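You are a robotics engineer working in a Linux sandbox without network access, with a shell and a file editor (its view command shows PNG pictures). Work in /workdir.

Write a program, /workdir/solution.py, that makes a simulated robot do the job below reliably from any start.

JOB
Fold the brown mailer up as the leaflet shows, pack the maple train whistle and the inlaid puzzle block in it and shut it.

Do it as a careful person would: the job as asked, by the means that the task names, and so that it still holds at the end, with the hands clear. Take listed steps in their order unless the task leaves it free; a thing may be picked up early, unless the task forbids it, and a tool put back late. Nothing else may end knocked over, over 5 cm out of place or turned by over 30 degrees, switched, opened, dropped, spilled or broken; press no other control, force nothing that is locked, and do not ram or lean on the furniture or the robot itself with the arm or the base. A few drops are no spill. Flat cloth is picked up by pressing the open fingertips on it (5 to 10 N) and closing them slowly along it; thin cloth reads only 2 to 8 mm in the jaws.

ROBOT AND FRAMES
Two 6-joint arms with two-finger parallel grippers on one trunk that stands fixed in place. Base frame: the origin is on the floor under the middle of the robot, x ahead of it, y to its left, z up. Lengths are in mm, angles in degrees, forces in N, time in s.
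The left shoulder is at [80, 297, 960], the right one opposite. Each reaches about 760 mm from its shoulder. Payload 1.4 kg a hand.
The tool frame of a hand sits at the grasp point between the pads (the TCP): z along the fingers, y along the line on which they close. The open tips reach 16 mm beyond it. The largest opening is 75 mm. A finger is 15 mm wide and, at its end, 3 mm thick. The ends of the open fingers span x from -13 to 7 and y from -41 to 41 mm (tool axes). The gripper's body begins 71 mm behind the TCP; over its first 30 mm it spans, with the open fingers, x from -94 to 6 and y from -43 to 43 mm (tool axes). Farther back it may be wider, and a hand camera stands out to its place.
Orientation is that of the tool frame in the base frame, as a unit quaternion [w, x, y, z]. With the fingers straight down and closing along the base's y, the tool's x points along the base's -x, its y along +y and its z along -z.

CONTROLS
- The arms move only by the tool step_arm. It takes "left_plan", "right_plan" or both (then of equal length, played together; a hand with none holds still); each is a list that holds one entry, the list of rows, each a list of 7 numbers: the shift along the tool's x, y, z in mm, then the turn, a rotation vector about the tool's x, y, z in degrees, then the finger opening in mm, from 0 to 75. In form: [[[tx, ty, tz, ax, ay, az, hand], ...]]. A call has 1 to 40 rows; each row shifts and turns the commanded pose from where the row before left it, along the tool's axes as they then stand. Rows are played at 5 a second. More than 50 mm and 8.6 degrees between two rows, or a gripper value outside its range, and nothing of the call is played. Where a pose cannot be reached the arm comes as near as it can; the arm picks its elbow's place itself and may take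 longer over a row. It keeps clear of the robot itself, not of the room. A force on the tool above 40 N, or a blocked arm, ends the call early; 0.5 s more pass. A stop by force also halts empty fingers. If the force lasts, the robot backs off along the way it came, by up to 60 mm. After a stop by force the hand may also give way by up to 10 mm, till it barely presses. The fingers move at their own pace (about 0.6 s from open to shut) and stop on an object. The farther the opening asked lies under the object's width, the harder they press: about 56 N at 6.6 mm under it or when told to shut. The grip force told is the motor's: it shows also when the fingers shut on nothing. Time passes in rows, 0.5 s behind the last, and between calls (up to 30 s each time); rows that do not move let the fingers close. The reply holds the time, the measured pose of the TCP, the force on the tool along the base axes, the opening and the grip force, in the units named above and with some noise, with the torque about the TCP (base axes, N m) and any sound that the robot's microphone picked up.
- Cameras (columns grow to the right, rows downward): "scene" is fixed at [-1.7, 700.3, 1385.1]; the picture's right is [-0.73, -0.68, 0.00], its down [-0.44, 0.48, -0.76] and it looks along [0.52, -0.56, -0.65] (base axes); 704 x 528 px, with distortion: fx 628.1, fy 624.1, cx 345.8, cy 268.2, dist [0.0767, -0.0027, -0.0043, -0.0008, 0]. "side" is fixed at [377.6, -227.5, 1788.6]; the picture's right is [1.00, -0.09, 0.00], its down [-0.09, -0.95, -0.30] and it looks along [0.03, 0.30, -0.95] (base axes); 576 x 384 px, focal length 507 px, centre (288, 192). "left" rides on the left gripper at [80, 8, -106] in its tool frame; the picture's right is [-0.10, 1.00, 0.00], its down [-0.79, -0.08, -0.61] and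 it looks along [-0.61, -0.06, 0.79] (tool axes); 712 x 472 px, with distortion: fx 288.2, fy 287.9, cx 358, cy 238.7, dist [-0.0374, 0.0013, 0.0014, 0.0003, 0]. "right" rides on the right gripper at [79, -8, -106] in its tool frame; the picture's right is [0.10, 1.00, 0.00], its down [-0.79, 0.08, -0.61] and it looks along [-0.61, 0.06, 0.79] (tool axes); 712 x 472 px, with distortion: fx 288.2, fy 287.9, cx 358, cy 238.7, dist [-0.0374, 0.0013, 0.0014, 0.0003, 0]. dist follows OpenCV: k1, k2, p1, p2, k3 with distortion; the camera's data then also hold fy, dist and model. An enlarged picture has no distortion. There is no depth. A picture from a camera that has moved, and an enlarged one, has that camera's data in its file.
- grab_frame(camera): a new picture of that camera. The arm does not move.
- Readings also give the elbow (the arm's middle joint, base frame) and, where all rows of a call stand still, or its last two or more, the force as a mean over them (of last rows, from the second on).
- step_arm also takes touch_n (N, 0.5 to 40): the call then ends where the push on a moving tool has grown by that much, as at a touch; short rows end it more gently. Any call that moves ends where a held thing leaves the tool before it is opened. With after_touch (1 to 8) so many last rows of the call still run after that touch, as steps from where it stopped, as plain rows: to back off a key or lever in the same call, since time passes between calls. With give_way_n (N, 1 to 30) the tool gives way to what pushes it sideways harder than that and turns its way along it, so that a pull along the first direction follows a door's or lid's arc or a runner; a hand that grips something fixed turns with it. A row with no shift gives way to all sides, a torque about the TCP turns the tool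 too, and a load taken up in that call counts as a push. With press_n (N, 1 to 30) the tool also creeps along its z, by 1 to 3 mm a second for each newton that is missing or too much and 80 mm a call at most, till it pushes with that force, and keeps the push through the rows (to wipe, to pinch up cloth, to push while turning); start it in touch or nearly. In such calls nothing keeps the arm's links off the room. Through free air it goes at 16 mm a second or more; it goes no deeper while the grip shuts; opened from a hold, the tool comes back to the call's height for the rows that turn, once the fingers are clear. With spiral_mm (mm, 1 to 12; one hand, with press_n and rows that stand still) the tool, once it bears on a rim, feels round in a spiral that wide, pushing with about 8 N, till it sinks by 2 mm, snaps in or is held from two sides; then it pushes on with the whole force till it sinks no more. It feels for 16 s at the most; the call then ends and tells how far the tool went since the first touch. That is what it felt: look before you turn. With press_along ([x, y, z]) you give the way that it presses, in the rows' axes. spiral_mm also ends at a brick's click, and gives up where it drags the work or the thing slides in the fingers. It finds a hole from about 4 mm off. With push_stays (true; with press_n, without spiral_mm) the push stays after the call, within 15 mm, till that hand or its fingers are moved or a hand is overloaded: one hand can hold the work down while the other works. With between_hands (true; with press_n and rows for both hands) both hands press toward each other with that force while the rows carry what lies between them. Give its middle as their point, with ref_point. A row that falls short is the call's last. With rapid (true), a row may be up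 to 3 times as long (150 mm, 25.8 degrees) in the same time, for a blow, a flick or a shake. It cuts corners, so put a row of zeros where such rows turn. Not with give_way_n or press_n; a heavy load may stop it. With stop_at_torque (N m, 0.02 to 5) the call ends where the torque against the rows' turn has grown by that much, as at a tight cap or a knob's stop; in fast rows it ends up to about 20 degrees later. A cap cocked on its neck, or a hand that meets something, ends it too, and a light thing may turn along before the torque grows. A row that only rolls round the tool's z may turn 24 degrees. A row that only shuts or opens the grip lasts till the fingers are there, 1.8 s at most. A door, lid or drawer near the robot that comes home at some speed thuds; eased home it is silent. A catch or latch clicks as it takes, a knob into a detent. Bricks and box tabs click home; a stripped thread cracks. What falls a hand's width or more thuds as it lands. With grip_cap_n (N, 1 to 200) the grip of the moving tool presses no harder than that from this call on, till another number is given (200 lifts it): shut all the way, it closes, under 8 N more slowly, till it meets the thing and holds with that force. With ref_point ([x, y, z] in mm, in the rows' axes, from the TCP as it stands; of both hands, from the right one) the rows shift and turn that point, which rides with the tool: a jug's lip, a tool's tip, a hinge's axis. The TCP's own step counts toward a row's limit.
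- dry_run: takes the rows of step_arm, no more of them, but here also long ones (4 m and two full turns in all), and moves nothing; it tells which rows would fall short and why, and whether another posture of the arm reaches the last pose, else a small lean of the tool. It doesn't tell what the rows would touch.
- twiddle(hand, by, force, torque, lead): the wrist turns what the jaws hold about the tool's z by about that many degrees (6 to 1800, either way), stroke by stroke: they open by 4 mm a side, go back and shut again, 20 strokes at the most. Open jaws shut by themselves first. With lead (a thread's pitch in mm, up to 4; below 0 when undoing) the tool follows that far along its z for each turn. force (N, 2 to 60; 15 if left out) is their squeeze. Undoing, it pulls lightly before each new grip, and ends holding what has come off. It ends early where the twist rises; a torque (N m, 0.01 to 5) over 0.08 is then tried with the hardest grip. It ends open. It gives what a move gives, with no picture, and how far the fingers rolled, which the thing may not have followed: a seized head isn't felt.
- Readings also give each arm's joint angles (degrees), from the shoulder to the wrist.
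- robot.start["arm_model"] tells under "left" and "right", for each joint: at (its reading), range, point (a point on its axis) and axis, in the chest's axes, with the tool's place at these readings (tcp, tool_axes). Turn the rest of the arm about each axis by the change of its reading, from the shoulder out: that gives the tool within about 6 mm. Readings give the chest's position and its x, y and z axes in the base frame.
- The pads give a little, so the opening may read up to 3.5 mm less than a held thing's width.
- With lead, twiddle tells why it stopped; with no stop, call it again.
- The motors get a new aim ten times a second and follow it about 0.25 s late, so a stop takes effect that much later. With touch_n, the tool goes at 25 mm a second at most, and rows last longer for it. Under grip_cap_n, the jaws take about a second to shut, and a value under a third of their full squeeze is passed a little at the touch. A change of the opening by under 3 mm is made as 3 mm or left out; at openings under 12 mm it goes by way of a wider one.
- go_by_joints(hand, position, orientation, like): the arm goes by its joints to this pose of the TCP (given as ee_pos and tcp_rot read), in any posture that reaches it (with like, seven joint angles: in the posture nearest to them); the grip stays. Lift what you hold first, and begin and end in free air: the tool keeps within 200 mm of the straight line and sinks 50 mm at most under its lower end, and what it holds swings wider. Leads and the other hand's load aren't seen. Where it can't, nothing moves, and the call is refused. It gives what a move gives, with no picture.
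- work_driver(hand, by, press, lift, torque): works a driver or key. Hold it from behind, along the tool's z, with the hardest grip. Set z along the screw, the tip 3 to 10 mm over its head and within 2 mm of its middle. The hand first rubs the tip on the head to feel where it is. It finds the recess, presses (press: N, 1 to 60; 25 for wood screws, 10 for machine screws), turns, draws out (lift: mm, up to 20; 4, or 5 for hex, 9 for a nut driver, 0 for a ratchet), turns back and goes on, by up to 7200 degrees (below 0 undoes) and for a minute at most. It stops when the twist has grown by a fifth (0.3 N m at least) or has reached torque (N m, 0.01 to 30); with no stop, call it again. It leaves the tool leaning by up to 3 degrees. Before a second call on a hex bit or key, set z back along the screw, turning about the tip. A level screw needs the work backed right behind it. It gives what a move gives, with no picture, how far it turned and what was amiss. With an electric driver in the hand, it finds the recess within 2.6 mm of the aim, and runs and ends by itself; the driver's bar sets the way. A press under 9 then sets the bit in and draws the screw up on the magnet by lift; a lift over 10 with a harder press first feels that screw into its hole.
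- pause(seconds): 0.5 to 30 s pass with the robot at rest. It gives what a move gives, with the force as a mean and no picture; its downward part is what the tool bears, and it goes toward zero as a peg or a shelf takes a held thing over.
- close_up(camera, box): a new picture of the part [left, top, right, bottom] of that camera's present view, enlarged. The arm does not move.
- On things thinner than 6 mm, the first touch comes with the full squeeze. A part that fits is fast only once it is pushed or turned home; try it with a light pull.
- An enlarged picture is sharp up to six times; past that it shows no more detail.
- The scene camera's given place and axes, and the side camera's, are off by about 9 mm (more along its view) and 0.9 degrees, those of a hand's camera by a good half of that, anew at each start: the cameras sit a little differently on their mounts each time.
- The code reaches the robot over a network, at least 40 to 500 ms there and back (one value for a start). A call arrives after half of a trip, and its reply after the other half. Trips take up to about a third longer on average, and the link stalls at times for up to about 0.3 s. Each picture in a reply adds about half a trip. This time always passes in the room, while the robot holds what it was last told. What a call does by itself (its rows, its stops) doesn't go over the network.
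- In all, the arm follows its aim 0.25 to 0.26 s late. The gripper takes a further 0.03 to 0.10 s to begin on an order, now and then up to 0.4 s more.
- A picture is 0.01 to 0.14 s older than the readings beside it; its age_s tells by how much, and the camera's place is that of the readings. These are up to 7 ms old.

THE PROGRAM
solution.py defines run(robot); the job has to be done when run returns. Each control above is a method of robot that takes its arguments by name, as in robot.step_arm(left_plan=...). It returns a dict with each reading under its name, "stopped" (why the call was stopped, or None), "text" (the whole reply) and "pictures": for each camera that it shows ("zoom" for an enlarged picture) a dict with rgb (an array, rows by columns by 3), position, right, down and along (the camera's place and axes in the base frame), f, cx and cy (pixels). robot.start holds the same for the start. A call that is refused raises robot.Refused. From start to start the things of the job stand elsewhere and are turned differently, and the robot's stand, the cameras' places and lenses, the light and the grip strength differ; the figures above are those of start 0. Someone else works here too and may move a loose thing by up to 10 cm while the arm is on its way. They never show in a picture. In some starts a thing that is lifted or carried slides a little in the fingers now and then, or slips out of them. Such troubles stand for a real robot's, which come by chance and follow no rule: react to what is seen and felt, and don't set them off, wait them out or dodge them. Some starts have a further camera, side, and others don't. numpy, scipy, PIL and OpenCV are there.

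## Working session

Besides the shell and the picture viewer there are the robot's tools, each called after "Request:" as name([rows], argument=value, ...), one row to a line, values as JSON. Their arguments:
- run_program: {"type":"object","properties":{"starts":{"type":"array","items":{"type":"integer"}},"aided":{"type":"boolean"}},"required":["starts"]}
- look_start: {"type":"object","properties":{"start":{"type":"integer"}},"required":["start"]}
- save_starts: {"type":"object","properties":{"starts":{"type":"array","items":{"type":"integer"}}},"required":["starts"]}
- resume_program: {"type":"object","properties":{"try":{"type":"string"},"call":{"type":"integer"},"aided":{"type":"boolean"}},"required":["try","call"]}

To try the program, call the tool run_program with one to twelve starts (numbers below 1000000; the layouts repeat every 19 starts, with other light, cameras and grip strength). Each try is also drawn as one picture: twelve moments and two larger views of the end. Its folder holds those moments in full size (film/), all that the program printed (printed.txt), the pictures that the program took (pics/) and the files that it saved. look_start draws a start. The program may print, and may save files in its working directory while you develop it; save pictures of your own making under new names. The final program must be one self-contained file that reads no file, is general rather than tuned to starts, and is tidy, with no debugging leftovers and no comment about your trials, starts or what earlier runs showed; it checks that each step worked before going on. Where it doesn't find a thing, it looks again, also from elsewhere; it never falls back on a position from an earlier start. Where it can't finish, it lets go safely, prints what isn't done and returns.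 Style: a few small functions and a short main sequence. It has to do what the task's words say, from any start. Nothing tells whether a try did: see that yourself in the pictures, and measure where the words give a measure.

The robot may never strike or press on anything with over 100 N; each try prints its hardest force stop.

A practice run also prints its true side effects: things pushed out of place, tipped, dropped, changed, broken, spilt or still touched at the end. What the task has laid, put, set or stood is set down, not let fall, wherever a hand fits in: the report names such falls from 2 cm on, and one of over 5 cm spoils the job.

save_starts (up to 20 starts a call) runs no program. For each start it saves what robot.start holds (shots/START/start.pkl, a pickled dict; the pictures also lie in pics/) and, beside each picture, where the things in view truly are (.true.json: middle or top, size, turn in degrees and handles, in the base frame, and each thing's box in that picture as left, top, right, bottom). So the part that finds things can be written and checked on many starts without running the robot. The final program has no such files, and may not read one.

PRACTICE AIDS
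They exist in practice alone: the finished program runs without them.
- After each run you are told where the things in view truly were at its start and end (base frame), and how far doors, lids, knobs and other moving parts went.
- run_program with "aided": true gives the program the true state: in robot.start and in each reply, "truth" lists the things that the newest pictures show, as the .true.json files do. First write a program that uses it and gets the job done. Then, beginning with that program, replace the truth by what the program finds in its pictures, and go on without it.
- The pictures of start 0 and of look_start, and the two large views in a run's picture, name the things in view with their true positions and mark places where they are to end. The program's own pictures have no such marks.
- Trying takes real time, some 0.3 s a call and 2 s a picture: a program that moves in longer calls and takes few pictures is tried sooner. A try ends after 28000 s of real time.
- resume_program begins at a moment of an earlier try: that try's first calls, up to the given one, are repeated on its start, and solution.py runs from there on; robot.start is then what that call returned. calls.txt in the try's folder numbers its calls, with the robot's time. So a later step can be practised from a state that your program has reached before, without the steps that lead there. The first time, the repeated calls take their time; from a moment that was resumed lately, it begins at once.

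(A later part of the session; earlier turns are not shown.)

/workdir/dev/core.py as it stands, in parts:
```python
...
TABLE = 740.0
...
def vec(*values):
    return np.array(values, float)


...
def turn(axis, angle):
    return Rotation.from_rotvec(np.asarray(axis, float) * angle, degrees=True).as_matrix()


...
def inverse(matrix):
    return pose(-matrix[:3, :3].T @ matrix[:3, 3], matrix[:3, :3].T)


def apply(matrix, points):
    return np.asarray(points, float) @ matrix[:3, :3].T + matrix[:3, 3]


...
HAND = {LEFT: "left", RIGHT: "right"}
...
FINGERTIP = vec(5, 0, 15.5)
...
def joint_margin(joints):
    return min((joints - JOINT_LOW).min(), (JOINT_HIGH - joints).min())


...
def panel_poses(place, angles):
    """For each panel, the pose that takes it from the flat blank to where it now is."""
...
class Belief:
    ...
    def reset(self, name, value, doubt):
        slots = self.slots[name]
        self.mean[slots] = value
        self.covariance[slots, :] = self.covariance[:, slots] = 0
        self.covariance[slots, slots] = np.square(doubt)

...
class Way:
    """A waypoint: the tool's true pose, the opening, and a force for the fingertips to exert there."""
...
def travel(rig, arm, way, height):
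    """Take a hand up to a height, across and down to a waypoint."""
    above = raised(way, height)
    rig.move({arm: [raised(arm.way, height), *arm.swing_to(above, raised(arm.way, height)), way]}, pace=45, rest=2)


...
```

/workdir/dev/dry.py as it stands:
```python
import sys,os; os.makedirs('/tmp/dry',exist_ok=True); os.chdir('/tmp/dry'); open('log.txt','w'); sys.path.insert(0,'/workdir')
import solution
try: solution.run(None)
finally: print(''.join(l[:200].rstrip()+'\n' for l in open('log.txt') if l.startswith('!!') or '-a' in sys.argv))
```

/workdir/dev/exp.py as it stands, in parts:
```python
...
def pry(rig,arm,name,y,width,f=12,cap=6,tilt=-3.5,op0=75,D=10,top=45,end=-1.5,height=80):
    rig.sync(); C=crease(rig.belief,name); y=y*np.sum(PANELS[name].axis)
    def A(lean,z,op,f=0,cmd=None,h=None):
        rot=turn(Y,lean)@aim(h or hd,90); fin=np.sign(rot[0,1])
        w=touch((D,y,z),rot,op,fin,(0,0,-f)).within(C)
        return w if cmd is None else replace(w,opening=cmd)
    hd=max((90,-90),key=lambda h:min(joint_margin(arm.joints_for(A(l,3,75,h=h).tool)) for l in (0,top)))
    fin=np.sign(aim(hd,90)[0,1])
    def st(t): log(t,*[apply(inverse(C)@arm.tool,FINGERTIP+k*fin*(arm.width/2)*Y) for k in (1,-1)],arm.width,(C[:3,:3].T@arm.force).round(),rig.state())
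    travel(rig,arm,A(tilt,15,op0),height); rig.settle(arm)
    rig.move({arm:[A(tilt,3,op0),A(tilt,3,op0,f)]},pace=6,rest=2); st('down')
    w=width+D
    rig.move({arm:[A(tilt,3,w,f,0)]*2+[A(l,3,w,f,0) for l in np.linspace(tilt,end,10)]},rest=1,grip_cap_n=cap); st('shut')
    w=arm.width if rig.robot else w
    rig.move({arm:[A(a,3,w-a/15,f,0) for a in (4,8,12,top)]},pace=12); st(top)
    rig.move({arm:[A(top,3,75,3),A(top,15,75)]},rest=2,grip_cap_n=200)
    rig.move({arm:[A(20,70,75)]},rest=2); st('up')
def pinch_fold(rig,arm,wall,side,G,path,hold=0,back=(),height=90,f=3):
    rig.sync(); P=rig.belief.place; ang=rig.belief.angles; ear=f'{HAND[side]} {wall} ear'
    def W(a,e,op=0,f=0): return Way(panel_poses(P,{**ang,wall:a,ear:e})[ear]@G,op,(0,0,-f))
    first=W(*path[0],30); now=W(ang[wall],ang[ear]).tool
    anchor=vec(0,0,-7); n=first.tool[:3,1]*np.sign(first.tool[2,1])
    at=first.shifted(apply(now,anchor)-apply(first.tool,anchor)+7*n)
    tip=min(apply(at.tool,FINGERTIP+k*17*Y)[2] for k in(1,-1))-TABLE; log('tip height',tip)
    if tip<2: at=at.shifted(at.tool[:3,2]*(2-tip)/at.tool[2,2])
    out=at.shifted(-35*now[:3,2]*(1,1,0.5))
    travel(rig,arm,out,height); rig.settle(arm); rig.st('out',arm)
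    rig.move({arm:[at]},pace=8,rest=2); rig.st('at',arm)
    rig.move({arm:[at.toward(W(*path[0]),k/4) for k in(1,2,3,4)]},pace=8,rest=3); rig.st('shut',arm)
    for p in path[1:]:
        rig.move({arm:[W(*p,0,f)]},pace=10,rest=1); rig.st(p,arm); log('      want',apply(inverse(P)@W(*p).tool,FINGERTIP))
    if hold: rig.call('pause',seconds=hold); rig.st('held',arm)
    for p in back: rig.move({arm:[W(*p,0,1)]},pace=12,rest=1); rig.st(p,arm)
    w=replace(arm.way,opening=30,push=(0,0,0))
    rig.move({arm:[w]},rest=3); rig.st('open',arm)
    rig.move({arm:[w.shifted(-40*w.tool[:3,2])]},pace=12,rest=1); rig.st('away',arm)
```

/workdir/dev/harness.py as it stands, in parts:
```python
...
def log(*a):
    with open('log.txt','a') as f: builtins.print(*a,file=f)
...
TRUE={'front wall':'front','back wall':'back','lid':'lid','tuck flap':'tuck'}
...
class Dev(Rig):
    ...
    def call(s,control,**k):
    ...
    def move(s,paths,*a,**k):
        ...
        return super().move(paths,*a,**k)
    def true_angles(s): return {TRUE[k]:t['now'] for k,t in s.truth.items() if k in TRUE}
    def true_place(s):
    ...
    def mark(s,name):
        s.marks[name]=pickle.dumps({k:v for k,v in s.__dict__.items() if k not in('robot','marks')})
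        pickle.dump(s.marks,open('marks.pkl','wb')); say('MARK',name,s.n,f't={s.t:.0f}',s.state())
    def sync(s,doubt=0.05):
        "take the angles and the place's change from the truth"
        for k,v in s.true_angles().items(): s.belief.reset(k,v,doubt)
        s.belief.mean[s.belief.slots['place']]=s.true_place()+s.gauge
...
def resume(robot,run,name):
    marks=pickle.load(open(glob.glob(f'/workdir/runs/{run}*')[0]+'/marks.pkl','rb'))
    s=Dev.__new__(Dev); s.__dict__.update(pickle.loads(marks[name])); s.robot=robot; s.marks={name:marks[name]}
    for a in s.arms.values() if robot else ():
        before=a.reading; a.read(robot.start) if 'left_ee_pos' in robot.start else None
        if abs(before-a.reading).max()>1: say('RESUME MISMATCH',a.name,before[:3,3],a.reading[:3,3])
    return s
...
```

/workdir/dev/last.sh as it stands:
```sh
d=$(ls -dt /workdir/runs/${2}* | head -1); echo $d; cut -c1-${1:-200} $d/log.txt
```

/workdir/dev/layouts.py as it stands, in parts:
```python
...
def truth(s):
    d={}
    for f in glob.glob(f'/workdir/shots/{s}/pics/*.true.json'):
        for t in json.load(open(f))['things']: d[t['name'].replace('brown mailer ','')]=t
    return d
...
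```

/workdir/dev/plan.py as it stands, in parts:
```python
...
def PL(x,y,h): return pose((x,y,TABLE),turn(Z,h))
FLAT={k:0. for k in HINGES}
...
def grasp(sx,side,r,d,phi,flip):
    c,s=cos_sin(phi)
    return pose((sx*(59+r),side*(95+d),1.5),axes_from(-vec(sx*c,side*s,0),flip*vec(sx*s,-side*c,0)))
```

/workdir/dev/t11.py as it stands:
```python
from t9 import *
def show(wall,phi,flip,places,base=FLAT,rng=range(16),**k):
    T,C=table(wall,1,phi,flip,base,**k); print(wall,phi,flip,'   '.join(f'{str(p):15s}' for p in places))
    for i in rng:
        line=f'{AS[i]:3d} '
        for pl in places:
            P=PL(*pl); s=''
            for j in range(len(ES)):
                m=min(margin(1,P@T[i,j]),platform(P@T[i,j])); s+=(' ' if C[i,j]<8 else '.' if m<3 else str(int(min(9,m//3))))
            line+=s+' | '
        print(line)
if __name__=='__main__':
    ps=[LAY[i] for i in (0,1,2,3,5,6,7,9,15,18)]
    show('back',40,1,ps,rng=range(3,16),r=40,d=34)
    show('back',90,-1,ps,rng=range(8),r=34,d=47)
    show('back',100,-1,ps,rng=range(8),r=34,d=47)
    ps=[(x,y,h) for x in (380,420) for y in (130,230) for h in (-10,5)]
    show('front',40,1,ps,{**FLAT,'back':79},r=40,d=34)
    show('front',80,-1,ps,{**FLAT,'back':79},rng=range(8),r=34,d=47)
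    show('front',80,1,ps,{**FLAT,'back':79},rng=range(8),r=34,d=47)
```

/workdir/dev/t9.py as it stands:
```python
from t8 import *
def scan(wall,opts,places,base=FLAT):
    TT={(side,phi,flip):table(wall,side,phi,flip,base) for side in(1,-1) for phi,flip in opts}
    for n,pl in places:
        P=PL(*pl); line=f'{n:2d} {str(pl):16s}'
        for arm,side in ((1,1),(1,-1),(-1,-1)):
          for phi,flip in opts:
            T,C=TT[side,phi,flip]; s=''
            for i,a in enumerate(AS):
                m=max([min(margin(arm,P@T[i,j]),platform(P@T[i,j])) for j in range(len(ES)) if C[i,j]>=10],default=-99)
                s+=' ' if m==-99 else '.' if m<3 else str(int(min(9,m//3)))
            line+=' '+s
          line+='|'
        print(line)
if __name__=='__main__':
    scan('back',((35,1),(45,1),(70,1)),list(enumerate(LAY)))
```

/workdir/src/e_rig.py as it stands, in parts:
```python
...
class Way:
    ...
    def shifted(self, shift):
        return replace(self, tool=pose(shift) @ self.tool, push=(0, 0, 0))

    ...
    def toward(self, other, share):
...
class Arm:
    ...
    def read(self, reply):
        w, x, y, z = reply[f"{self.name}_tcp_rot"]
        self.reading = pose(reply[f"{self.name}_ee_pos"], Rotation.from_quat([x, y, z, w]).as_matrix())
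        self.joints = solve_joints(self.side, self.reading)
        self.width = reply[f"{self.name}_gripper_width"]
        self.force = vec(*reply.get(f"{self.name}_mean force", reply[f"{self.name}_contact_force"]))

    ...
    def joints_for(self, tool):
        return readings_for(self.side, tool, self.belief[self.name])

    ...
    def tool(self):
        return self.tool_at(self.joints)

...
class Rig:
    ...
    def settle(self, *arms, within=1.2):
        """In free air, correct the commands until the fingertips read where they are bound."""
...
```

Request:
resume_program(try="020_start9", call=27, aided=true)

```text
start 9: the program ran to its end; ended at 161 s after 34 calls; force stops 2, the hardest at 40 N; side effects: none; picture: runs/030_start9/film.png
truly, at the start (base frame, mm): brown mailer middle [409.0, 166.0, 741.0], turned -82.0 degrees; maple train whistle middle [441.0, -247.0, 752.0], turned -82.0 degrees; brown mailer inside top [413.0, 167.0, 743.0], turned -82.0 degrees; inlaid puzzle block middle [528.0, -239.0, 752.0], turned -89.0 degrees; brown mailer front wall middle [322.0, 154.0, 741.0], turned to 0.0 degrees (shut 90.0, open 0.0); brown mailer right front ear middle [340.0, 34.0, 741.0], turned to -0.0 degrees (shut 90.0, open 0.0); brown mailer left front ear middle [305.0, 274.0, 741.0], turned to -0.0 degrees (shut 90.0, open 0.0); brown mailer right outer wall middle [427.0, 40.0, 741.0], turned to -0.0 degrees (shut 90.0, open 0.0); brown mailer right wall top middle [432.0, 7.0, 741.0], turned to 0.0 degrees (shut 90.0, open 0.0); brown mailer left outer wall middle [390.0, 293.0, 741.0], turned to -0.0 degrees (shut 90.0, open 0.0); brown mailer back wall middle [497.0, 179.0, 741.0], turned to -0.0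 degrees (shut 90.0, open 0.0); brown mailer right inner wall middle [437.0, -25.0, 741.0], turned to 0.0 degrees (shut 90.0, open 0.0); brown mailer left wall top middle [386.0, 326.0, 741.0], turned to 0.0 degrees (shut 90.0, open 0.0); brown mailer right back ear middle [513.0, 59.0, 741.0], turned to 0.0 degrees (shut 90.0, open 0.0); brown mailer left inner wall middle [381.0, 357.0, 741.0], turned to 0.0 degrees (shut 90.0, open 0.0); brown mailer left back ear middle [478.0, 299.0, 741.0], turned to 0.0 degrees (shut 90.0, open 0.0)
truly, at the end (base frame, mm): brown mailer middle [410.0, 154.0, 742.0], turned -82.0 degrees; maple train whistle middle [441.0, -247.0, 752.0], turned -82.0 degrees; brown mailer inside top [414.0, 154.0, 743.0], turned -82.0 degrees; inlaid puzzle block middle [528.0, -239.0, 752.0], turned -89.0 degrees; brown mailer left back ear middle [478.0, 286.0, 744.0], turned to 5.1 degrees (shut 90.0, open 0.0); brown mailer left wall top middle [386.0, 313.0, 742.0], turned to -0.0 degrees (shut 90.0, open 0.0); brown mailer left outer wall middle [391.0, 280.0, 742.0], turned to 0.0 degrees (shut 90.0, open 0.0); brown mailer left inner wall middle [381.0, 345.0, 742.0], turned to -0.0 degrees (shut 90.0, open 0.0); brown mailer left lid wing middle [569.0, 287.0, 742.0], turned to 0.4 degrees (shut 90.0, open 0.0); brown mailer back wall middle [498.0, 167.0, 742.0], turned to -0.0 degrees (shut 90.0, open 0.0); brown mailer left front ear middle [306.0, 260.0, 742.0], turned to 0.0 degrees (shut 90.0, open 0.0); brown mailer lid middle [584.0, 179.0, 742.0], turned to 0.0 degrees (shut 90.0, open 0.0); brown mailer front wall middle [323.0, 141.0, 742.0], turned to 0.0 degrees (shut 90.0, open 0.0); brown mailer tuck flap middle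 [666.0, 192.0, 742.0], turned to -0.0 degrees (shut 90.0, open 0.0); brown mailer right back ear middle [514.0, 47.0, 742.0], turned to 0.2 degrees (shut 90.0, open 0.0); brown mailer right lid wing middle [601.0, 72.0, 742.0], turned to 0.0 degrees (shut 90.0, open 0.0)
truly, parts that move: brown mailer front wall turns from 90 (shut) to 0 (open) degrees: 0 at the start, 0 to 0 on the way, 0 at the end; brown mailer right front ear turns from 90 (shut) to 0 (open) degrees: -0 at the start, -0 to -0 on the way, -0 at the end; brown mailer left front ear turns from 90 (shut) to 0 (open) degrees: -0 at the start, -0 to -0 on the way, 0 at the end; brown mailer right outer wall turns from 90 (shut) to 0 (open) degrees: -0 at the start, -0 to -0 on the way, -0 at the end; brown mailer right wall top turns from 90 (shut) to 0 (open) degrees: 0 at the start, 0 to 0 on the way, 0 at the end; brown mailer left outer wall turns from 90 (shut) to 0 (open) degrees: -0 at the start, -0 to 0.2 on the way, 0 at the end; brown mailer back wall turns from 90 (shut) to 0 (open) degrees: -0 at the start, -0 to -0 on the way, -0 at the end; brown mailer right inner wall turns from 90 (shut) to 0 (open) degrees: 0 at the start, 0 to 0 on the way, 0 at the end
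MARK pried 35 t=84 Lb=4 | [416. 168.   7.] z742 t0
MARK stage1 47 t=106 Lb=3 | [416. 161.   6.] z742 t0
MARK stage2 61 t=161 Lb=5 | [410. 154.   8.] z742 t0
```

```bash
cd /workdir; sh dev/last.sh
```

```text
/workdir/runs/030_start9
down [ 8.5 81.3  3.6] [-66.2  81.2  -0.4] 74.8 [ 1. -2. 12.]  | [409. 166.   8.] z741 t0
shut [ 3.  80.8  2.2] [-58.5  81.   -0. ] 61.6 [-1. -2. 10.]  | [409. 170.   8.] z742 t0
!! reach 33 (-9, 3, 'left', [17.0, 87.0, 23.0, 96.0, 134.0, 39.0])
   >> 33 stopped in row 11 (left hand): the force on the tool passed its limit at 40 N (the readings are from after the stop); the commanded pose is now the measured one
50 [ 3.1 92.5  7.3] [-19.8  92.2  30.9] 32.9 [-0. -2.  0.] Lb=4 | [412. 168.   8.] z741 t0
!! reach 34 (-8, 1, 'left', [17.0, 82.0, 29.0, 95.0, 134.0, 38.0])
up [ 4.9 83.9 70.7] [-65.8  83.5  95.8] 75.0 [2. 5. 0.] Lb=4 | [416. 168.   7.] z742 t0
MARK pried 35 t=84 Lb=4 | [416. 168.   7.] z742 t0
tip height -17.408096276248216
[39] out l[ 80.3 183.9  15.2] F[2 2 0] w30 Lb=4 | [416. 168.   7.] z742 t0
[40] at l[ 84.  148.5  15.5] F[ 5  3 -1] w30 Lb=4 | [416. 168.   7.] z742 t0
[41] shut l[ 82.8 116.5  21.1] F[ 4  2 -2] w0 Lb=3 | [416. 161.   6.] z742 t0
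[42] (20, 50) l[ 71.5 116.7  21.5] F[ 1  0 -2] w0 Lb=3 | [416. 161.   6.] z742 t0
      want [ 71.4 115.2  31.7]
[43] (40, 60) l[ 55.2 111.3  26.2] F[ 2  1 -2] w0 Lb=3 | [416. 161.   6.] z742 t0
      want [ 58.3 110.8  36.5]
[44] (58, 65) l[ 42.7 107.6  18.6] F[1 0 1] w0 Lb=3 | [416. 161.   6.] z742 t0
      want [ 46.4 108.3  35.3]
[45] (40, 50) l[ 64.  114.8  29.7] F[-2 -2  1] w0 Lb=3 | [416. 161.   6.] z742 t0
[46] open l[ 66.  114.1  32.3] F[-1 -1  1] w30 Lb=3 | [416. 161.   6.] z742 t0
[47] away l[ 48.5 140.8  58. ] F[ 1 -1 -3] w30 Lb=3 | [416. 161.   6.] z742 t0
MARK stage1 47 t=106 Lb=3 | [416. 161.   6.] z742 t0
tip height -16.09305613504182
!! reach 48 (-16, 9, 'left', [-21.0, 94.0, 13.0, 103.0, 58.0, 96.0])
   >> 48 stopped in row 27 (left hand): the force on the tool passed its limit at 40 N (the readings are from after the stop); the commanded pose is now the measured one
[48] out l[161.7 158.4  13.4] F[1 0 0] w30 Lb=3 | [416. 161.   6.] z742 t0
[49] at l[107.4 128.8  16.8] F[ 4  2 -1] w30 Lb=3 | [416. 161.   6.] z742 t0
[50] shut l[ 74.5 113.8  31.6] F[ 5  2 -2] w0 Lb=5 | [410. 154.   8.] z742 t0
[51] (70, 15) l[ 65.5 117.   22.2] F[ 2  2 -1] w0 Lb=5 | [410. 154.   8.] z742 t0
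      want [ 64.8 114.5  32.7]
[52] (90, 5) l[ 58.2 118.3  21.4] F[ 3  2 -1] w0 Lb=5 | [410. 154.   8.] z742 t0
      want [ 57.2 115.1  32.8]
[53] (110, -10) l[ 53.6 118.3  21.2] F[ 2  1 -1] w0 Lb=5 | [410. 154.   8.] z742 t0
      want [ 51.6 114.9  32.2]
[54] (130, -25) l[ 48.3 116.   21.7] F[ 2  1 -1] w0 Lb=5 | [410. 154.   8.] z742 t0
      want [ 45.4 113.3  31. ]
[55] (145, -30) l[ 40.9 115.3  19.2] F[ 2  0 -1] w0 Lb=5 | [410. 154.   8.] z742 t0
      want [ 39.1 112.5  27.8]
[56] held l[ 40.5 114.8  19.8] F[ 1  1 -1] w0 Lb=5 | [410. 154.   8.] z742 t0
[57] (120, -10) l[ 50.9 115.4  27.7] F[-3 -2  2] w0 Lb=5 | [410. 154.   8.] z742 t0
[58] (100, 5) l[ 57.6 115.7  29.8] F[-1 -1  1] w0 Lb=5 | [410. 154.   8.] z742 t0
[59] (85, 15) l[ 61.  115.1  30.9] F[-3  0  1] w0 Lb=5 | [410. 154.   8.] z742 t0
[60] open l[ 60.9 114.1  31.2] F[0 1 0] w30 Lb=5 | [410. 154.   8.] z742 t0
[61] away l[ 57.  138.9  64.1] F[ 1  0 -1] w30 Lb=5 | [410. 154.   8.] z742 t0
MARK stage2 61 t=161 Lb=5 | [410. 154.   8.] z742 t0
```

```bash
cd /workdir; python3 - <<'E'
s=open('dev/exp.py').read()
s=s.replace('''    def A(lean,z,op,f=0,cmd=None,h=None):
        rot=turn(Y,lean)@aim(h or hd,90); fin=np.sign(rot[0,1])''','''    def A(lean,z,op,f=0,cmd=None,h=None):
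        h=h or hd; rot=turn(Y,lean)@aim(*h); fin=np.sign(rot[0,1])''')
s=s.replace('''    hd=max((90,-90),key=lambda h:min(joint_margin(arm.joints_for(A(l,3,75,h=h).tool)) for l in (0,top)))
    fin=np.sign(aim(hd,90)[0,1])''','''    mg=lambda h:min(joint_margin(arm.joints_for(A(l,3,75,h=h).tool)) for l in (0,top))
    hd=max([(h,p) for p in (90,80,100,70,110,60,120,50) for h in(90,-90)],key=lambda h:min(mg(h),15)); log('pry',name,hd,round(mg(hd)))
    fin=np.sign(aim(*hd)[0,1])''')
s=s.replace("def pinch_fold(rig,arm,wall,side,G,path,hold=0,back=(),height=90,f=3):","def pinch_fold(rig,arm,wall,side,G,path,hold=0,back=(),height=90,f=3,to=None,drag_at=0):")
s=s.replace("    def W(a,e,op=0,f=0): return Way(panel_poses(P,","    def W(a,e,op=0,f=0,Q=None): return Way(panel_poses(P if Q is None else Q,")
s=s.replace('''    for p in path[1:]:
        rig.move({arm:[W(*p,0,f)]},pace=10,rest=1); rig.st(p,arm); log('      want',apply(inverse(P)@W(*p).tool,FINGERTIP))
''','''    for i,p in enumerate(path):
        if i: rig.move({arm:[W(*p,0,f)]},pace=10,rest=1); rig.st(p,arm); log('      want',apply(inverse(P)@W(*p).tool,FINGERTIP))
        if to is not None and i==drag_at%len(path):
            rig.move({arm:[W(*p,0,0,PL(*q)) for q in np.linspace(rig.belief['place'],to,6)[1:]]},pace=12,rest=1); P=PL(*to); rig.sync(); rig.st('dragged',arm)
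''')
s=s.replace("out=at.shifted(-35*now[:3,2]*(1,1,0.5))","out=at.shifted(-30*now[:3,2])")
open('dev/exp.py','w').write(s)
E
cat > solution.py <<'E'
import sys; sys.path.insert(0,'/workdir/dev')
from exp import *
def run(robot):
    rig=resume(robot,'020','cal'); L,R=rig.left,rig.right
    for k in range(2):
        pry(rig,L,'left back ear',83,55.3,top=52)
        if not robot or rig.true_angles()['left back ear']>15: break
    else: return
    rig.mark('pried')
    pinch_fold(rig,L,'back',1,grasp(1,1,27,47,90,-1),[(0,42),(20,50),(40,55),(58,60)],0,[(40,45)],to=(345,170,10))
    rig.mark('stage1')
    if robot and rig.true_angles()['back']<15: return
    pinch_fold(rig,L,'back',1,grasp(1,1,40,34,40,1),[(55,10),(70,10),(90,0),(110,-10),(130,-25),(145,-30)],25,[(120,-10),(100,0),(85,10)])
    rig.mark('stage2')
E
python3 dev/dry.py
```

```text
MARK pried 33 t=67  | [409. 166.   8.] z741 t0
MARK stage1 43 t=67  | [409. 166.   8.] z741 t0
MARK stage2 57 t=67  | [409. 166.   8.] z741 t0
!! reach 44 (-19, 9, 'left', [-22.0, 95.0, 13.0, 106.0, 58.0, 90.0])
!! reach 45 (-2, 0, 'left', [-21.0, 80.0, 44.0, 89.0, 57.0, 92.0])
```

Request:
resume_program(try="020_start9", call=27, aided=true)

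```text
start 9: the program ran to its end; ended at 181 s after 44 calls; force stops 0; side effects: none; picture: runs/031_start9/film.png
truly, at the start (base frame, mm): brown mailer middle [409.0, 166.0, 741.0], turned -82.0 degrees; maple train whistle middle [441.0, -247.0, 752.0], turned -82.0 degrees; brown mailer inside top [413.0, 167.0, 743.0], turned -82.0 degrees; inlaid puzzle block middle [528.0, -239.0, 752.0], turned -89.0 degrees; brown mailer front wall middle [322.0, 154.0, 741.0], turned to 0.0 degrees (shut 90.0, open 0.0); brown mailer right front ear middle [340.0, 34.0, 741.0], turned to -0.0 degrees (shut 90.0, open 0.0); brown mailer left front ear middle [305.0, 274.0, 741.0], turned to -0.0 degrees (shut 90.0, open 0.0); brown mailer right outer wall middle [427.0, 40.0, 741.0], turned to -0.0 degrees (shut 90.0, open 0.0); brown mailer right wall top middle [432.0, 7.0, 741.0], turned to 0.0 degrees (shut 90.0, open 0.0); brown mailer left outer wall middle [390.0, 293.0, 741.0], turned to -0.0 degrees (shut 90.0, open 0.0); brown mailer back wall middle [497.0, 179.0, 741.0], turned to -0.0 degrees (shut 90.0, open 0.0); brown mailer right inner wall middle [437.0, -25.0, 741.0], turned to 0.0 degrees (shut 90.0, open 0.0); brown mailer left wall top middle [386.0, 326.0, 741.0], turned to 0.0 degrees (shut 90.0, open 0.0); brown mailer right back ear middle [513.0, 59.0, 741.0], turned to 0.0 degrees (shut 90.0, open 0.0); brown mailer left inner wall middle [381.0, 357.0, 741.0], turned to 0.0 degrees (shut 90.0, open 0.0); brown mailer left back ear middle [478.0, 299.0, 741.0], turned to 0.0 degrees (shut 90.0, open 0.0)
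truly, at the end (base frame, mm): brown mailer middle [363.0, 151.0, 742.0], turned -68.0 degrees; maple train whistle middle [441.0, -247.0, 752.0], turned -82.0 degrees; brown mailer inside top [367.0, 153.0, 743.0], turned -68.0 degrees; inlaid puzzle block middle [528.0, -239.0, 752.0], turned -89.0 degrees; brown mailer left back ear middle [375.0, 287.0, 770.0], turned to 2.9 degrees (shut 90.0, open 0.0); brown mailer left lid wing middle [391.0, 280.0, 858.0], turned to 0.2 degrees (shut 90.0, open 0.0); brown mailer left wall top middle [303.0, 301.0, 742.0], turned to 1.1 degrees (shut 90.0, open 0.0); brown mailer left inner wall middle [291.0, 331.0, 744.0], turned to 0.6 degrees (shut 90.0, open 0.0); brown mailer left outer wall middle [315.0, 270.0, 742.0], turned to 0.7 degrees (shut 90.0, open 0.0); brown mailer left front ear middle [237.0, 231.0, 742.0], turned to 1.3 degrees (shut 90.0, open 0.0); brown mailer back wall middle [421.0, 175.0, 771.0], turned to 82.3 degrees (shut 90.0, open 0.0); brown mailer lid middle [432.0, 179.0, 857.0], turned to 0.5 degrees (shut 90.0, open 0.0); brown mailer tuck flap middle [441.0, 183.0, 940.0], turned to -0.0 degrees (shut 90.0, open 0.0); brown mailer front wall middle [281.0, 119.0, 742.0], turned to 0.5 degrees (shut 90.0, open 0.0); brown mailer right lid wing middle [472.0, 78.0, 858.0], turned to 0.0 degrees (shut 90.0, open 0.0); brown mailer right back ear middle [467.0, 63.0, 769.0], turned to -1.1 degrees (shut 90.0, open 0.0)
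truly, parts that move: brown mailer front wall turns from 90 (shut) to 0 (open) degrees: 0 at the start, 0 to 0.6 on the way, 0.5 at the end; brown mailer right front ear turns from 90 (shut) to 0 (open) degrees: -0 at the start, -0 to -0 on the way, -0 at the end; brown mailer left front ear turns from 90 (shut) to 0 (open) degrees: -0 at the start, -0 to 1.7 on the way, 1.3 at the end; brown mailer right outer wall turns from 90 (shut) to 0 (open) degrees: -0 at the start, -0 to -0 on the way, -0 at the end; brown mailer right wall top turns from 90 (shut) to 0 (open) degrees: 0 at the start, 0 to 0 on the way, 0 at the end; brown mailer left outer wall turns from 90 (shut) to 0 (open) degrees: -0 at the start, -0 to 2.5 on the way, 0.7 at the end; brown mailer back wall turns from 90 (shut) to 0 (open) degrees: -0 at the start, -0 to 140.7 on the way, 82.3 at the end; brown mailer right inner wall turns from 90 (shut) to 0 (open) degrees: 0 at the start, 0 to 0 on the way, 0 at the end
MARK pried 43 t=101 Lb=31 | [409. 167.   8.] z742 t0
MARK stage1 53 t=123 B=22 Lb=32 | [336. 159.  14.] z742 t0
MARK stage2 71 t=181 B=82 LO=1 LT=1 Lf=1 Lb=3 Rb=-1 | [363. 151.  22.] z742 t0
```

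```bash
cd /workdir; sh dev/last.sh
```

```text
/workdir/runs/031_start9
pry left back ear (90, 80) 16
down [ 7.9 81.2  3.2] [-66.8  81.3  -0.1] 74.8 [ 1. -1. 12.]  | [409. 166.   8.] z741 t0
shut [ 1.3 81.6  2. ] [-58.7  81.4   0.1] 60.0 [-1. -1. 14.]  | [409. 170.   8.] z742 t0
52 [ 1.5 81.5  3.8] [-15.1  81.2  24.1] 26.2 [-3. -3.  9.] Lb=11 | [409. 166.   8.] z742 t0
up [ 6.1 82.8 71.4] [-64.1  82.9  97.6] 75.0 [ 1.  4. -0.] Lb=11 | [409. 166.   8.] z742 t0
pry left back ear (90, 80) 16
down [ 7.1 82.5  3.6] [-67.6  82.6  -0.1] 74.8 [ 1.  1. 14.] Lb=11 | [409. 166.   8.] z742 t0
shut [ 1.9 82.1  2.2] [-57.6  82.    0.5] 59.5 [-3.  1. 14.] Lb=11 | [409. 170.   8.] z742 t0
52 [ 1.6 82.2  4.5] [-28.   82.   43.5] 49.0 [-3. -1. 12.] Lb=68 | [409. 168.   8.] z742 t0
up [ 9.8 82.8 67.8] [-60.6  83.1  93.4] 75.0 [ 2.  4. -1.] Lb=31 | [409. 167.   8.] z742 t0
MARK pried 43 t=101 Lb=31 | [409. 167.   8.] z742 t0
tip height 7.147633221542833
[44] out l[ 80.5 144.8  36.3] F[0 0 1] w30 Lb=31 | [409. 167.   8.] z742 t0
[45] at l[ 82.9 118.8  21.5] F[0 0 1] w30 Lb=31 | [409. 167.   8.] z742 t0
[46] shut l[ 82.6 117.2  23.3] F[1 1 0] w2 Lb=41 | [409. 166.   8.] z741 t0
[47] dragged l[ 85.1 120.1  23.2] F[2 0 0] w2 Lb=41 | [344. 165.  10.] z742 t0
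[48] (20, 50) l[ 69.6 118.4  31.8] F[3 1 2] w2 B=17 Lb=49 | [339. 165.  11.] z741 t0
      want [ 71.4 115.2  31.7]
[49] (40, 55) l[ 57.1 115.9  37.2] F[-1  3  5] w2 B=38 Lb=53 | [341. 164.  12.] z741 t0
      want [ 59.3 113.1  35.4]
[50] (58, 60) l[ 46.9 111.3  38. ] F[-2  2  7] w2 B=57 Lb=56 | [346. 160.  13.] z741 t0
      want [ 47.5 110.7  34.6]
[51] (40, 45) l[ 61.2 118.8  34.8] F[-1  0  4] w2 B=39 Lb=43 | [341. 162.  11.] z741 t0
[52] open l[ 60.3 118.7  33.6] F[-1 -1  1] w30 B=22 Lb=33 | [336. 159.  14.] z742 t0
[53] away l[ 43.5 149.1  54.3] F[ 0 -2 -1] w30 B=22 Lb=32 | [336. 159.  14.] z742 t0
MARK stage1 53 t=123 B=22 Lb=32 | [336. 159.  14.] z742 t0
tip height 18.09752102963762
[58] out l[ 99.7 124.9  43.9] F[1 0 0] w30 B=22 Lb=32 | [336. 159.  14.] z742 t0
[59] at l[ 84.7 110.2  31.2] F[ 2  1 -1] w30 B=22 Lb=32 | [336. 159.  14.] z742 t0
[60] shut l[ 73.7 113.5  37.7] F[2 0 0] w2 B=51 Lb=14 | [323. 154.   8.] z742 t1
[61] (70, 10) l[ 64.8 113.9  39.1] F[2 0 2] w2 B=66 Lb=16 | [323. 153.   8.] z741 t0
      want [ 66.4 114.9  32.2]
[62] (90, 0) l[ 57.8 113.5  38.5] F[1 0 0] w2 B=87 Lb=8 | [324. 153.   7.] z741 t0
      want [ 59.  115.2  32.8]
[63] (110, -10) l[ 49.1 114.5  36.3] F[2 1 1] w2 B=107 Lb=-3 | [323. 152.   7.] z742 t0
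      want [ 51.6 114.9  32.2]
[64] (130, -25) l[ 42.4 113.2  34.8] F[1 1 2] w2 B=127 Lb=-19 | [322. 152.   8.] z741 t0
      want [ 45.4 113.3  31. ]
[65] (145, -30) l[ 37.4 111.5  32.7] F[2 1 1] w2 B=140 Lb=-24 Rb=-6 | [323. 150.   8.] z742 t0
      want [ 39.1 112.5  27.8]
[66] held l[ 37.  111.5  32.2] F[1 1 2] w2 B=141 Lb=-24 Rb=-10 | [323. 150.   8.] z742 t0
[67] (120, -10) l[ 45.6 115.8  31.9] F[-1 -2  2] w2 B=119 Rb=-1 | [318. 155.   3.] z742 t1
[68] (100, 0) l[ 59.3 117.9  36.5] F[-1  0  2] w2 B=102 LO=2 LT=3 Lf=1 Lb=2 Rb=-1 | [340. 155.  11.] z754 t5
[69] (85, 10) l[ 64.  118.5  36.6] F[-1  1  3] w2 B=87 LO=2 LT=2 Lf=2 Lb=3 Rb=-1 | [362. 151.  22.] z753 t5
[70] open l[ 62.1 117.3  36.8] F[-1  0  1] w30 B=82 LO=1 LT=1 Lf=1 Lb=3 Rb=-1 | [363. 151.  22.] z742 t0
[71] away l[ 58.2 142.   67. ] F[ 0 -1 -1] w30 B=82 LO=1 LT=1 Lf=1 Lb=3 Rb=-1 | [363. 151.  22.] z742 t0
MARK stage2 71 t=181 B=82 LO=1 LT=1 Lf=1 Lb=3 Rb=-1 | [363. 151.  22.] z742 t0
```

```bash
cd /workdir/dev
cat > t12.py <<'E'
from t11 import *
ps=[(x,y,h) for x in (340,370,400) for y in (150,230) for h in (-15,)]+[(370,150,0),(370,230,0),(370,190,-25)]
for phi in (42,48):
    show('front',phi,1,ps,{**FLAT,'back':82},rng=range(8,16),r=40,d=35)
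ps=[(x,y,h) for x in (400,420,440) for y in (150,230) for h in (-15,)]+[(420,150,0),(420,230,0),(420,190,-25)]
show('front',45,1,ps,{**FLAT,'back':82},rng=range(0,9),r=40,d=35)
E
python3 t12.py
```

```text
front 42 1 (340, 150, -15)   (340, 230, -15)   (370, 150, -15)   (370, 230, -15)   (400, 150, -15)   (400, 230, -15)   (370, 150, 0)     (370, 230, 0)     (370, 190, -25)
 80     99999876    |     99976544    |     99998654    |     99865322    |     99997531    |     997531..    |     79999998    |     99999865    |     9975321.    | 
 90 .17999997532    | .1799975321.    | 16999997531.    | 699998642...    | .59999963...    | 79999742....    | ...599999864    | ...599996531    | 99999742....    | 
100 .4999986        | .4999752        | .5999974        | 79999631        | .3899952        | 5999852.        | ..289999        | ..289986        | 7999852.        | 
110 .489996         | 4899852         | .379974         | 589974.         | .269962         | 379952.         | ..26999         | .379985         | 599952.         | 
120 .26996          | 479852          | .15974          | 269741          | ..5862          | 15962.          | ...599          | .26995          | 37962.          | 
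130 ..47            | 1586            | ..37            | .474            | ..36            | .363            | ...3            | ..48            | 1463            | 
140                 |                 |                 |                 |                 |                 |                 |                 |                 | 
150                 |                 |                 |                 |                 |                 |                 |                 |                 | 
front 48 1 (340, 150, -15)   (340, 230, -15)   (370, 150, -15)   (370, 230, -15)   (400, 150, -15)   (400, 230, -15)   (370, 150, 0)     (370, 230, 0)     (370, 190, -25)
 80        97643    |        54221    |        86421    |        421..    |        742..    |        2....    |        99976    |        97643    |        2....    | 
 90 .179999         | .179975         | 2799998         | 7999964         | .699997         | 8999952         | ...5999         | ...5999         | 9999852         | 
100 .39999          | .39996          | .69999          | 899985          | .49998          | 699973          | ..2799          | ..2799          | 899963          | 
110 .59998          | 279974          | .48996          | 699962          | .37995          | 489951          | ..2799          | .25998          | 699841          | 
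120 .37995          | 589851          | .26974          | 37973.          | .15962          | 26962.          | ..1599          | .37985          | 47962.          | 
130 .1586           | 26962           | ..484           | 15841           | ..373           | .473.           | ...48           | .1586           | 2573.           | 
140 .. 6            | .3 3            | .. 5            | .3 2            | .. 3            | .2 .            | .. 2            | .. 6            | .3 .            | 
150                 |                 |                 |                 |                 |                 |                 |                 |                 | 
front 45 1 (400, 150, -15)   (400, 230, -15)   (420, 150, -15)   (420, 230, -15)   (440, 150, -15)   (440, 230, -15)   (420, 150, 0)     (420, 230, 0)     (420, 190, -25)
  0           87542 |           88875 |           89754 |           79996 |           89875 |           79998 |           111.1 |           11111 |           79998 | 
 10          899876 |          899998 |          899987 |          899999 |          899999 |          899999 |          444444 |          444555 |          899999 | 
 20         8999999 |         9999999 |         8999999 |         9999999 |         8999999 |         8999999 |         7777788 |         7899999 |         9999999 | 
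 30         9999999 |         9999999 |         9999999 |         9999999 |         9999999 |         9999999 |         9999999 |         9999999 |         9999999 | 
 40         9999999 |         9999999 |         9999999 |         9999999 |         9999999 |         9999999 |         9999999 |         9999999 |         8999999 | 
 50        99999999 |        99999999 |        99999999 |        99999999 |        99999999 |        88888999 |        99999999 |        99999999 |        76677899 | 
 60        999998   |        876667   |        999987   |        765555   |        999766   |        654444   |        999999   |        999999   |        543334   | 
 70        99765    |        64332    |        98643    |        53211    |        97531    |        42...    |        99998    |        99875    |        31...    | 
 80       98531.    |       631...    |       9742..    |       52....    |       963...    |       41....    |       999864    |       996421    |       2.....    | 
```

```bash
cd /workdir; python3 - <<'E'
s=open('dev/exp.py').read()
i=s.index('def pinch_fold')
s=s[:i]+'''def pinch_fold(rig,arm,wall,side,G,path,height=90,f=3):
    "path: (a,e[,place]) or a number of seconds"
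    rig.sync(); place=rig.belief['place'].copy(); ang=rig.belief.angles; ear=f'{HAND[side]} {wall} ear'
    def W(a,e,pl,op=0,f=0): return Way(panel_poses(PL(*pl),{**ang,wall:a,ear:e})[ear]@G,op,(0,0,-f))
    first=W(*path[0][:2],place,30); now=W(ang[wall],ang[ear],place).tool
    anchor=vec(0,0,-7); n=first.tool[:3,1]*np.sign(first.tool[2,1])
    at=first.shifted(apply(now,anchor)-apply(first.tool,anchor)+7*n)
    tip=min(apply(at.tool,FINGERTIP+k*17*Y)[2] for k in(1,-1))-TABLE; log('tip height',tip)
    if tip<2: at=at.shifted(at.tool[:3,2]*(2-tip)/at.tool[2,2])
    out=at.shifted(-30*now[:3,2])
    travel(rig,arm,out,height); rig.settle(arm); rig.st('out',arm)
    rig.move({arm:[at]},pace=8,rest=2); rig.st('at',arm)
    rig.move({arm:[at.toward(replace(first,opening=0),k/4) for k in(1,2,3,4)]},pace=8,rest=3,grip_cap_n=200); rig.st('shut',arm)
    last=vec(*path[0][:2],*place); top=0
    for p in path[1:]:
        if np.isscalar(p): rig.call('pause',seconds=p); rig.st('held',arm); continue
        new=vec(*p[:2],*(p[2] if len(p)>2 else last[2:])); push=f if new[0]>top else 1.5; top=max(top,new[0])
        rig.move({arm:[W(q[0],q[1],q[2:],0,push) for q in np.linspace(last,new,4)[1:]]},pace=12,rest=1); last=new
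        if rig.robot: rig.sync()
        rig.st(p,arm)
    w=replace(arm.way,opening=24,push=(0,0,0))
    rig.move({arm:[w]},rest=3); rig.st('open',arm)
    rig.move({arm:[w.shifted(-40*w.tool[:3,2])]},pace=12,rest=1); rig.st('away',arm)
    if not rig.robot: rig.belief.reset('place',last[2:],.1); rig.fake(wall,.63*top-6.6); rig.truth['brown mailer']={'centre':[*last[2:4],741],'yaw':last[4]-90}
'''
open('dev/exp.py','w').write(s)
s=open('dev/harness.py').read()
s=s.replace("    def true_angles(s)","    def fake(s,name,a):\n        if s.robot is None: s.truth[{v:k for k,v in TRUE.items()}[name]]={'now':a}; s.belief.reset(name,a,.05)\n    def true_angles(s)")
open('dev/harness.py','w').write(s)
E
cat > solution.py <<'E'
import sys; sys.path.insert(0,'/workdir/dev')
from exp import *
def run(robot):
    rig=resume(robot,'031','stage1'); L,R=rig.left,rig.right
    pinch_fold(rig,L,'back',1,grasp(1,1,40,34,40,1),[(55,10),(70,10),(90,0),(110,-10),(130,-25),(145,-30),(145,-30,(420,165,-12)),20,(120,-20),(100,-10),(90,-5)])
    rig.mark('B')
    for k in range(3):
        pry(rig,L,'left front ear',-83,55.3,top=52); rig.fake('left front ear',30)
        if rig.true_angles()['left front ear']>20: break
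    else: return
    rig.mark('pried')
    pinch_fold(rig,L,'front',1,grasp(-1,1,40,35,46,1),[(0,42),(20,35),(40,25),(60,10,(400,165,-10)),(90,-5,(370,165,-8)),(120,-20),(140,-30),25,(120,-20),(100,-10,(385,165,0)),(85,-5)])
    rig.mark('F')
E
python3 dev/dry.py
```

```text
MARK B 68 t=123 B=85 Lb=32 | [420. 165. -12.] z741 tNone
MARK pried 74 t=123 B=85 Lf=30 Lb=32 | [420. 165. -12.] z741 tNone
MARK F 89 t=123 F=82 B=85 Lf=30 Lb=32 | [385. 165.   0.] z741 tNone
!! reach 68 (-14, 0, 'left', [-16.0, 88.0, 13.0, 101.0, 57.0, 52.0])
!! reach 69 (-12, 0, 'left', [-16.0, 85.0, 13.0, 99.0, 57.0, 52.0])
```

Request:
resume_program(try="031_start9", call=53, aided=true)

```text
start 9: the program ran to its end; ended at 234 s after 39 calls; force stops 1, the hardest at 40 N; side effects: order tray was pushed out of place; toy mailer flap is still touched; picture: runs/032_start9/film.png
truly, at the start (base frame, mm): brown mailer middle [409.0, 166.0, 741.0], turned -82.0 degrees; maple train whistle middle [441.0, -247.0, 752.0], turned -82.0 degrees; brown mailer inside top [413.0, 167.0, 743.0], turned -82.0 degrees; inlaid puzzle block middle [528.0, -239.0, 752.0], turned -89.0 degrees; brown mailer front wall middle [322.0, 154.0, 741.0], turned to 0.0 degrees (shut 90.0, open 0.0); brown mailer right front ear middle [340.0, 34.0, 741.0], turned to -0.0 degrees (shut 90.0, open 0.0); brown mailer left front ear middle [305.0, 274.0, 741.0], turned to -0.0 degrees (shut 90.0, open 0.0); brown mailer right outer wall middle [427.0, 40.0, 741.0], turned to -0.0 degrees (shut 90.0, open 0.0); brown mailer right wall top middle [432.0, 7.0, 741.0], turned to 0.0 degrees (shut 90.0, open 0.0); brown mailer left outer wall middle [390.0, 293.0, 741.0], turned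 to -0.0 degrees (shut 90.0, open 0.0); brown mailer back wall middle [497.0, 179.0, 741.0], turned to -0.0 degrees (shut 90.0, open 0.0); brown mailer right inner wall middle [437.0, -25.0, 741.0], turned to 0.0 degrees (shut 90.0, open 0.0); brown mailer left wall top middle [386.0, 326.0, 741.0], turned to 0.0 degrees (shut 90.0, open 0.0); brown mailer right back ear middle [513.0, 59.0, 741.0], turned to 0.0 degrees (shut 90.0, open 0.0); brown mailer left inner wall middle [381.0, 357.0, 741.0], turned to 0.0 degrees (shut 90.0, open 0.0); brown mailer left back ear middle [478.0, 299.0, 741.0], turned to 0.0 degrees (shut 90.0, open 0.0)
truly, at the end (base frame, mm): brown mailer middle [456.0, -107.0, 741.0], turned 1.0 degrees; maple train whistle middle [454.0, -304.0, 752.0], turned -86.0 degrees; brown mailer inside top [456.0, -103.0, 743.0], turned 1.0 degrees; inlaid puzzle block middle [539.0, -301.0, 752.0], turned -92.0 degrees; brown mailer right lid wing middle [564.0, -38.0, 859.0], turned to 0.0 degrees (shut 90.0, open 0.0); brown mailer lid middle [455.0, -39.0, 858.0], turned to 0.8 degrees (shut 90.0, open 0.0); brown mailer right back ear middle [576.0, -43.0, 770.0], turned to -1.1 degrees (shut 90.0, open 0.0); brown mailer back wall middle [455.0, -45.0, 771.0], turned to 85.2 degrees (shut 90.0, open 0.0); brown mailer tuck flap middle [455.0, -33.0, 941.0], turned to 0.0 degrees (shut 90.0, open 0.0); brown mailer right outer wall middle [584.0, -105.0, 742.0], turned to 0.2 degrees (shut 90.0, open 0.0); brown mailer left lid wing middle [346.0, -41.0, 859.0], turned to 0.8 degrees (shut 90.0, open 0.0); brown mailer right wall top middle [617.0, -105.0, 742.0], turned to 0.1 degrees (shut 90.0, open 0.0); brown mailer right inner wall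 middle [649.0, -104.0, 742.0], turned to -0.1 degrees (shut 90.0, open 0.0); brown mailer left back ear middle [334.0, -46.0, 770.0], turned to -1.8 degrees (shut 90.0, open 0.0); brown mailer right front ear middle [578.0, -193.0, 742.0], turned to 0.7 degrees (shut 90.0, open 0.0); brown mailer front wall middle [457.0, -195.0, 742.0], turned to 0.7 degrees (shut 90.0, open 0.0)
truly, parts that move: brown mailer front wall turns from 90 (shut) to 0 (open) degrees: 0 at the start, 0 to 0.7 on the way, 0.7 at the end; brown mailer right front ear turns from 90 (shut) to 0 (open) degrees: -0 at the start, -0 to 0.8 on the way, 0.7 at the end; brown mailer left front ear turns from 90 (shut) to 0 (open) degrees: -0 at the start, -0 to 0.2 on the way, 0.2 at the end; brown mailer right outer wall turns from 90 (shut) to 0 (open) degrees: -0 at the start, -0 to 0.2 on the way, 0.2 at the end; brown mailer right wall top turns from 90 (shut) to 0 (open) degrees: 0 at the start, 0 to 0.1 on the way, 0.1 at the end; brown mailer left outer wall turns from 90 (shut) to 0 (open) degrees: -0 at the start, -0 to 0.6 on the way, 0.4 at the end; brown mailer back wall turns from 90 (shut) to 0 (open) degrees: -0 at the start, -0 to 142.8 on the way, 85.2 at the end; brown mailer right inner wall turns from 90 (shut) to 0 (open) degrees: 0 at the start, -0.1 to 0 on the way, -0.1 at the end
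MARK B 71 t=179 B=81 Lb=-4 Rb=-1 | [419. 164. -13.] z742 t0
```

```bash
cd /workdir; sh dev/last.sh
```

```text
/workdir/runs/032_start9
tip height 18.09752102963762
[57] out l[ 99.8 124.5  44.6] F[-2  0  0] w30 B=22 Lb=32 | [336. 159.  14.] z742 t0
[58] at l[ 85.1 110.6  29.6] F[ 2  1 -1] w30 B=22 Lb=32 | [336. 159.  14.] z742 t0
[59] shut l[ 73.4 113.3  36.3] F[ 2  0 -1] w2 B=52 Lb=14 | [325. 156.   9.] z743 t1
[60] (70, 10) l[ 66.3 120.1  36.8] F[2 0 0] w2 B=66 Lb=15 | [325. 156.   9.] z741 t0
[61] (90, 0) l[ 58.1 120.3  40.3] F[2 1 1] w2 B=87 Lb=8 | [326. 155.   8.] z743 t1
[62] (110, -10) l[ 49.5 120.1  38.9] F[2 1 1] w2 B=108 Lb=-3 | [325. 153.   9.] z743 t1
[63] (130, -25) l[ 46.2 118.2  34.4] F[1 1 1] w2 B=128 Lb=-23 | [330. 150.  14.] z741 t0
[64] (145, -30) l[ 38.9 118.3  32.4] F[2 1 2] w2 B=141 Lb=-26 Rb=-7 | [330. 148.  13.] z742 t0
[65] (145, -30, (420, 165, -12)) l[ 38.8 115.6  30.9] F[-2 -1  3] w2 B=143 Lb=-28 Rb=-14 | [413. 159. -12.] z742 t0
[66] held l[ 39.3 115.6  30.9] F[-3 -1  3] w2 B=143 Lb=-28 Rb=-14 | [413. 159. -12.] z741 t0
[67] (120, -20) l[ 48.1 117.7  35.1] F[-4 -2  1] w2 B=119 Lb=-19 Rb=-1 | [416. 162. -13.] z741 t0
[68] (100, -10) l[ 56.1 118.2  36.2] F[-3 -1  2] w2 B=100 Lb=-9 Rb=-1 | [417. 163. -13.] z742 t0
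[69] (90, -5) l[ 59.5 119.1  36.3] F[ 0 -1  2] w2 B=91 Lb=-4 Rb=-1 | [418. 163. -13.] z742 t0
[70] open l[ 59.6 119.2  32.8] F[2 2 0] w24 B=84 Lb=-4 Rb=-1 | [418. 163. -13.] z741 t0
!! reach 71 (-14, 0, 'left', [-16.0, 88.0, 13.0, 101.0, 57.0, 52.0])
   >> 71 stopped in row 5 (left hand): the force on the tool passed its limit at 40 N (the readings are from after the stop); the commanded pose is now the measured one
[71] away l[ 83.9 156.5  16.2] F[-3 -1  0] w24 B=81 Lb=-4 Rb=-1 | [419. 164. -13.] z742 t0
MARK B 71 t=179 B=81 Lb=-4 Rb=-1 | [419. 164. -13.] z742 t0
pry left front ear (90, 90) 37
!! reach 72 (-7, 0, 'left', [-16.0, 83.0, 16.0, 94.0, 56.0, 52.0])
down [  8.6 -83.5   4.2] [-65.7 -83.2   0.5] 74.4 [ 1.  0. 14.] B=90 lid=1 Lb=-4 LW=1 Rb=-1 | [331. 144.  24.] z741 t0
shut [ -9.6 -82.1   0.9] [-46.8 -82.3   0.8] 37.2 [-1. -2.  8.] B=84 lid=1 Lb=-4 LW=1 Rb=-1 | [330. 144.  24.] z741 t0
52 [ -0.7 -84.3   1.6] [ -0.7 -84.3   1.6] 0.0 [-5. -1.  5.] B=90 lid=1 Lb=-4 LW=2 Rb=-1 | [322.  45.  35.] z742 t0
up [  9.7 -84.5  69.7] [-60.4 -84.7  94.8] 74.5 [ 0.  0. -1.] B=84 lid=1 Lb=-4 LW=1 Rb=-1 | [321.  45.  36.] z741 t0
pry left front ear (90, 120) 2
!! platform 80 left -2
   >> 80 left hand out of reach, approached as far as the arm can: row 12 (row 12: the arm would meet the robot's body; short by 13.0 mm and 4.0 degrees)
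!! platform 81 left -2
   >> 81 left hand out of reach, approached as far as the arm can: row 1 (row 1: the arm would meet the robot's body; short by 8.0 mm and 1.0 degrees)
down [  9.7 -72.8  79.5] [-64.6 -69.5  74. ] 74.5 [ 1.  2. -1.] B=89 Lb=-4 LW=2 Rb=-1 | [312. -21.  75.] z741 t0
!! platform 82 left 0
   >> 82 left hand out of reach, approached as far as the arm can: row 1 (row 1: the arm would meet the robot's body; short by 35.0 mm and 2.0 degrees)
shut [  5.8 -73.4  79.7] [-59.5 -70.6  74.7] 65.5 [ 3.  1. -0.] B=86 Lb=-4 LW=2 Rb=-1 | [312. -21.  75.] z741 t0
!! platform 83 left 1
52 [-12.3 -75.4   6.1] [-12.3 -75.4   6.1] 0.0 [-4. -0.  8.] B=99 lid=1 LT=-1 Lb=-2 LW=2 Rb=-1 | [406. -46. -89.] z742 t0
!! platform 85 left 2
   >> 85 left hand out of reach, approached as far as the arm can: row 2 (row 2: the arm would meet the robot's body; short by 10.0 mm and 6.0 degrees)
up [  6.7 -85.5  24. ] [-45.4 -85.6  77.9] 75.0 [ 3.  1. -1.] B=92 lid=1 LT=-1 Lb=-2 LW=1 Rb=-1 | [407. -45. -89.] z741 t0
pry left front ear (90, 70) 27
   >> 86 left hand out of reach, approached as far as the arm can: row 1 (row 1: the arm would meet the robot's body; short by 29.0 mm and 1.0 degrees)
down [  8.5 -80.4   3.6] [-66.1 -80.4  -0.2] 74.7 [ 0.  1. 13.] F=1 B=84 Lb=-2 LW=1 Rf=1 Rb=-1 | [ 455. -108.  -89.] z741 t0
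shut [-11.2 -79.5   0.9] [-44.1 -79.8   0.6] 32.9 [-0. -1.  9.] F=1 B=84 Lb=-2 LW=1 Rf=1 Rb=-1 | [ 455. -108.  -89.] z741 t0
52 [  8.4 -83.8   0.8] [  8.4 -83.8   0.8] 0.0 [-5.  1.  6.] F=1 B=84 Lb=-2 LW=1 Rf=1 Rb=-1 | [ 455. -108.  -89.] z741 t0
up [  7.8 -80.5  76. ] [-62.  -81.6 102.9] 74.8 [ 3. -2. -0.] F=1 B=85 lid=1 Lb=-2 LW=1 Rf=1 Rb=-1 | [ 456. -107.  -89.] z741 t0
```

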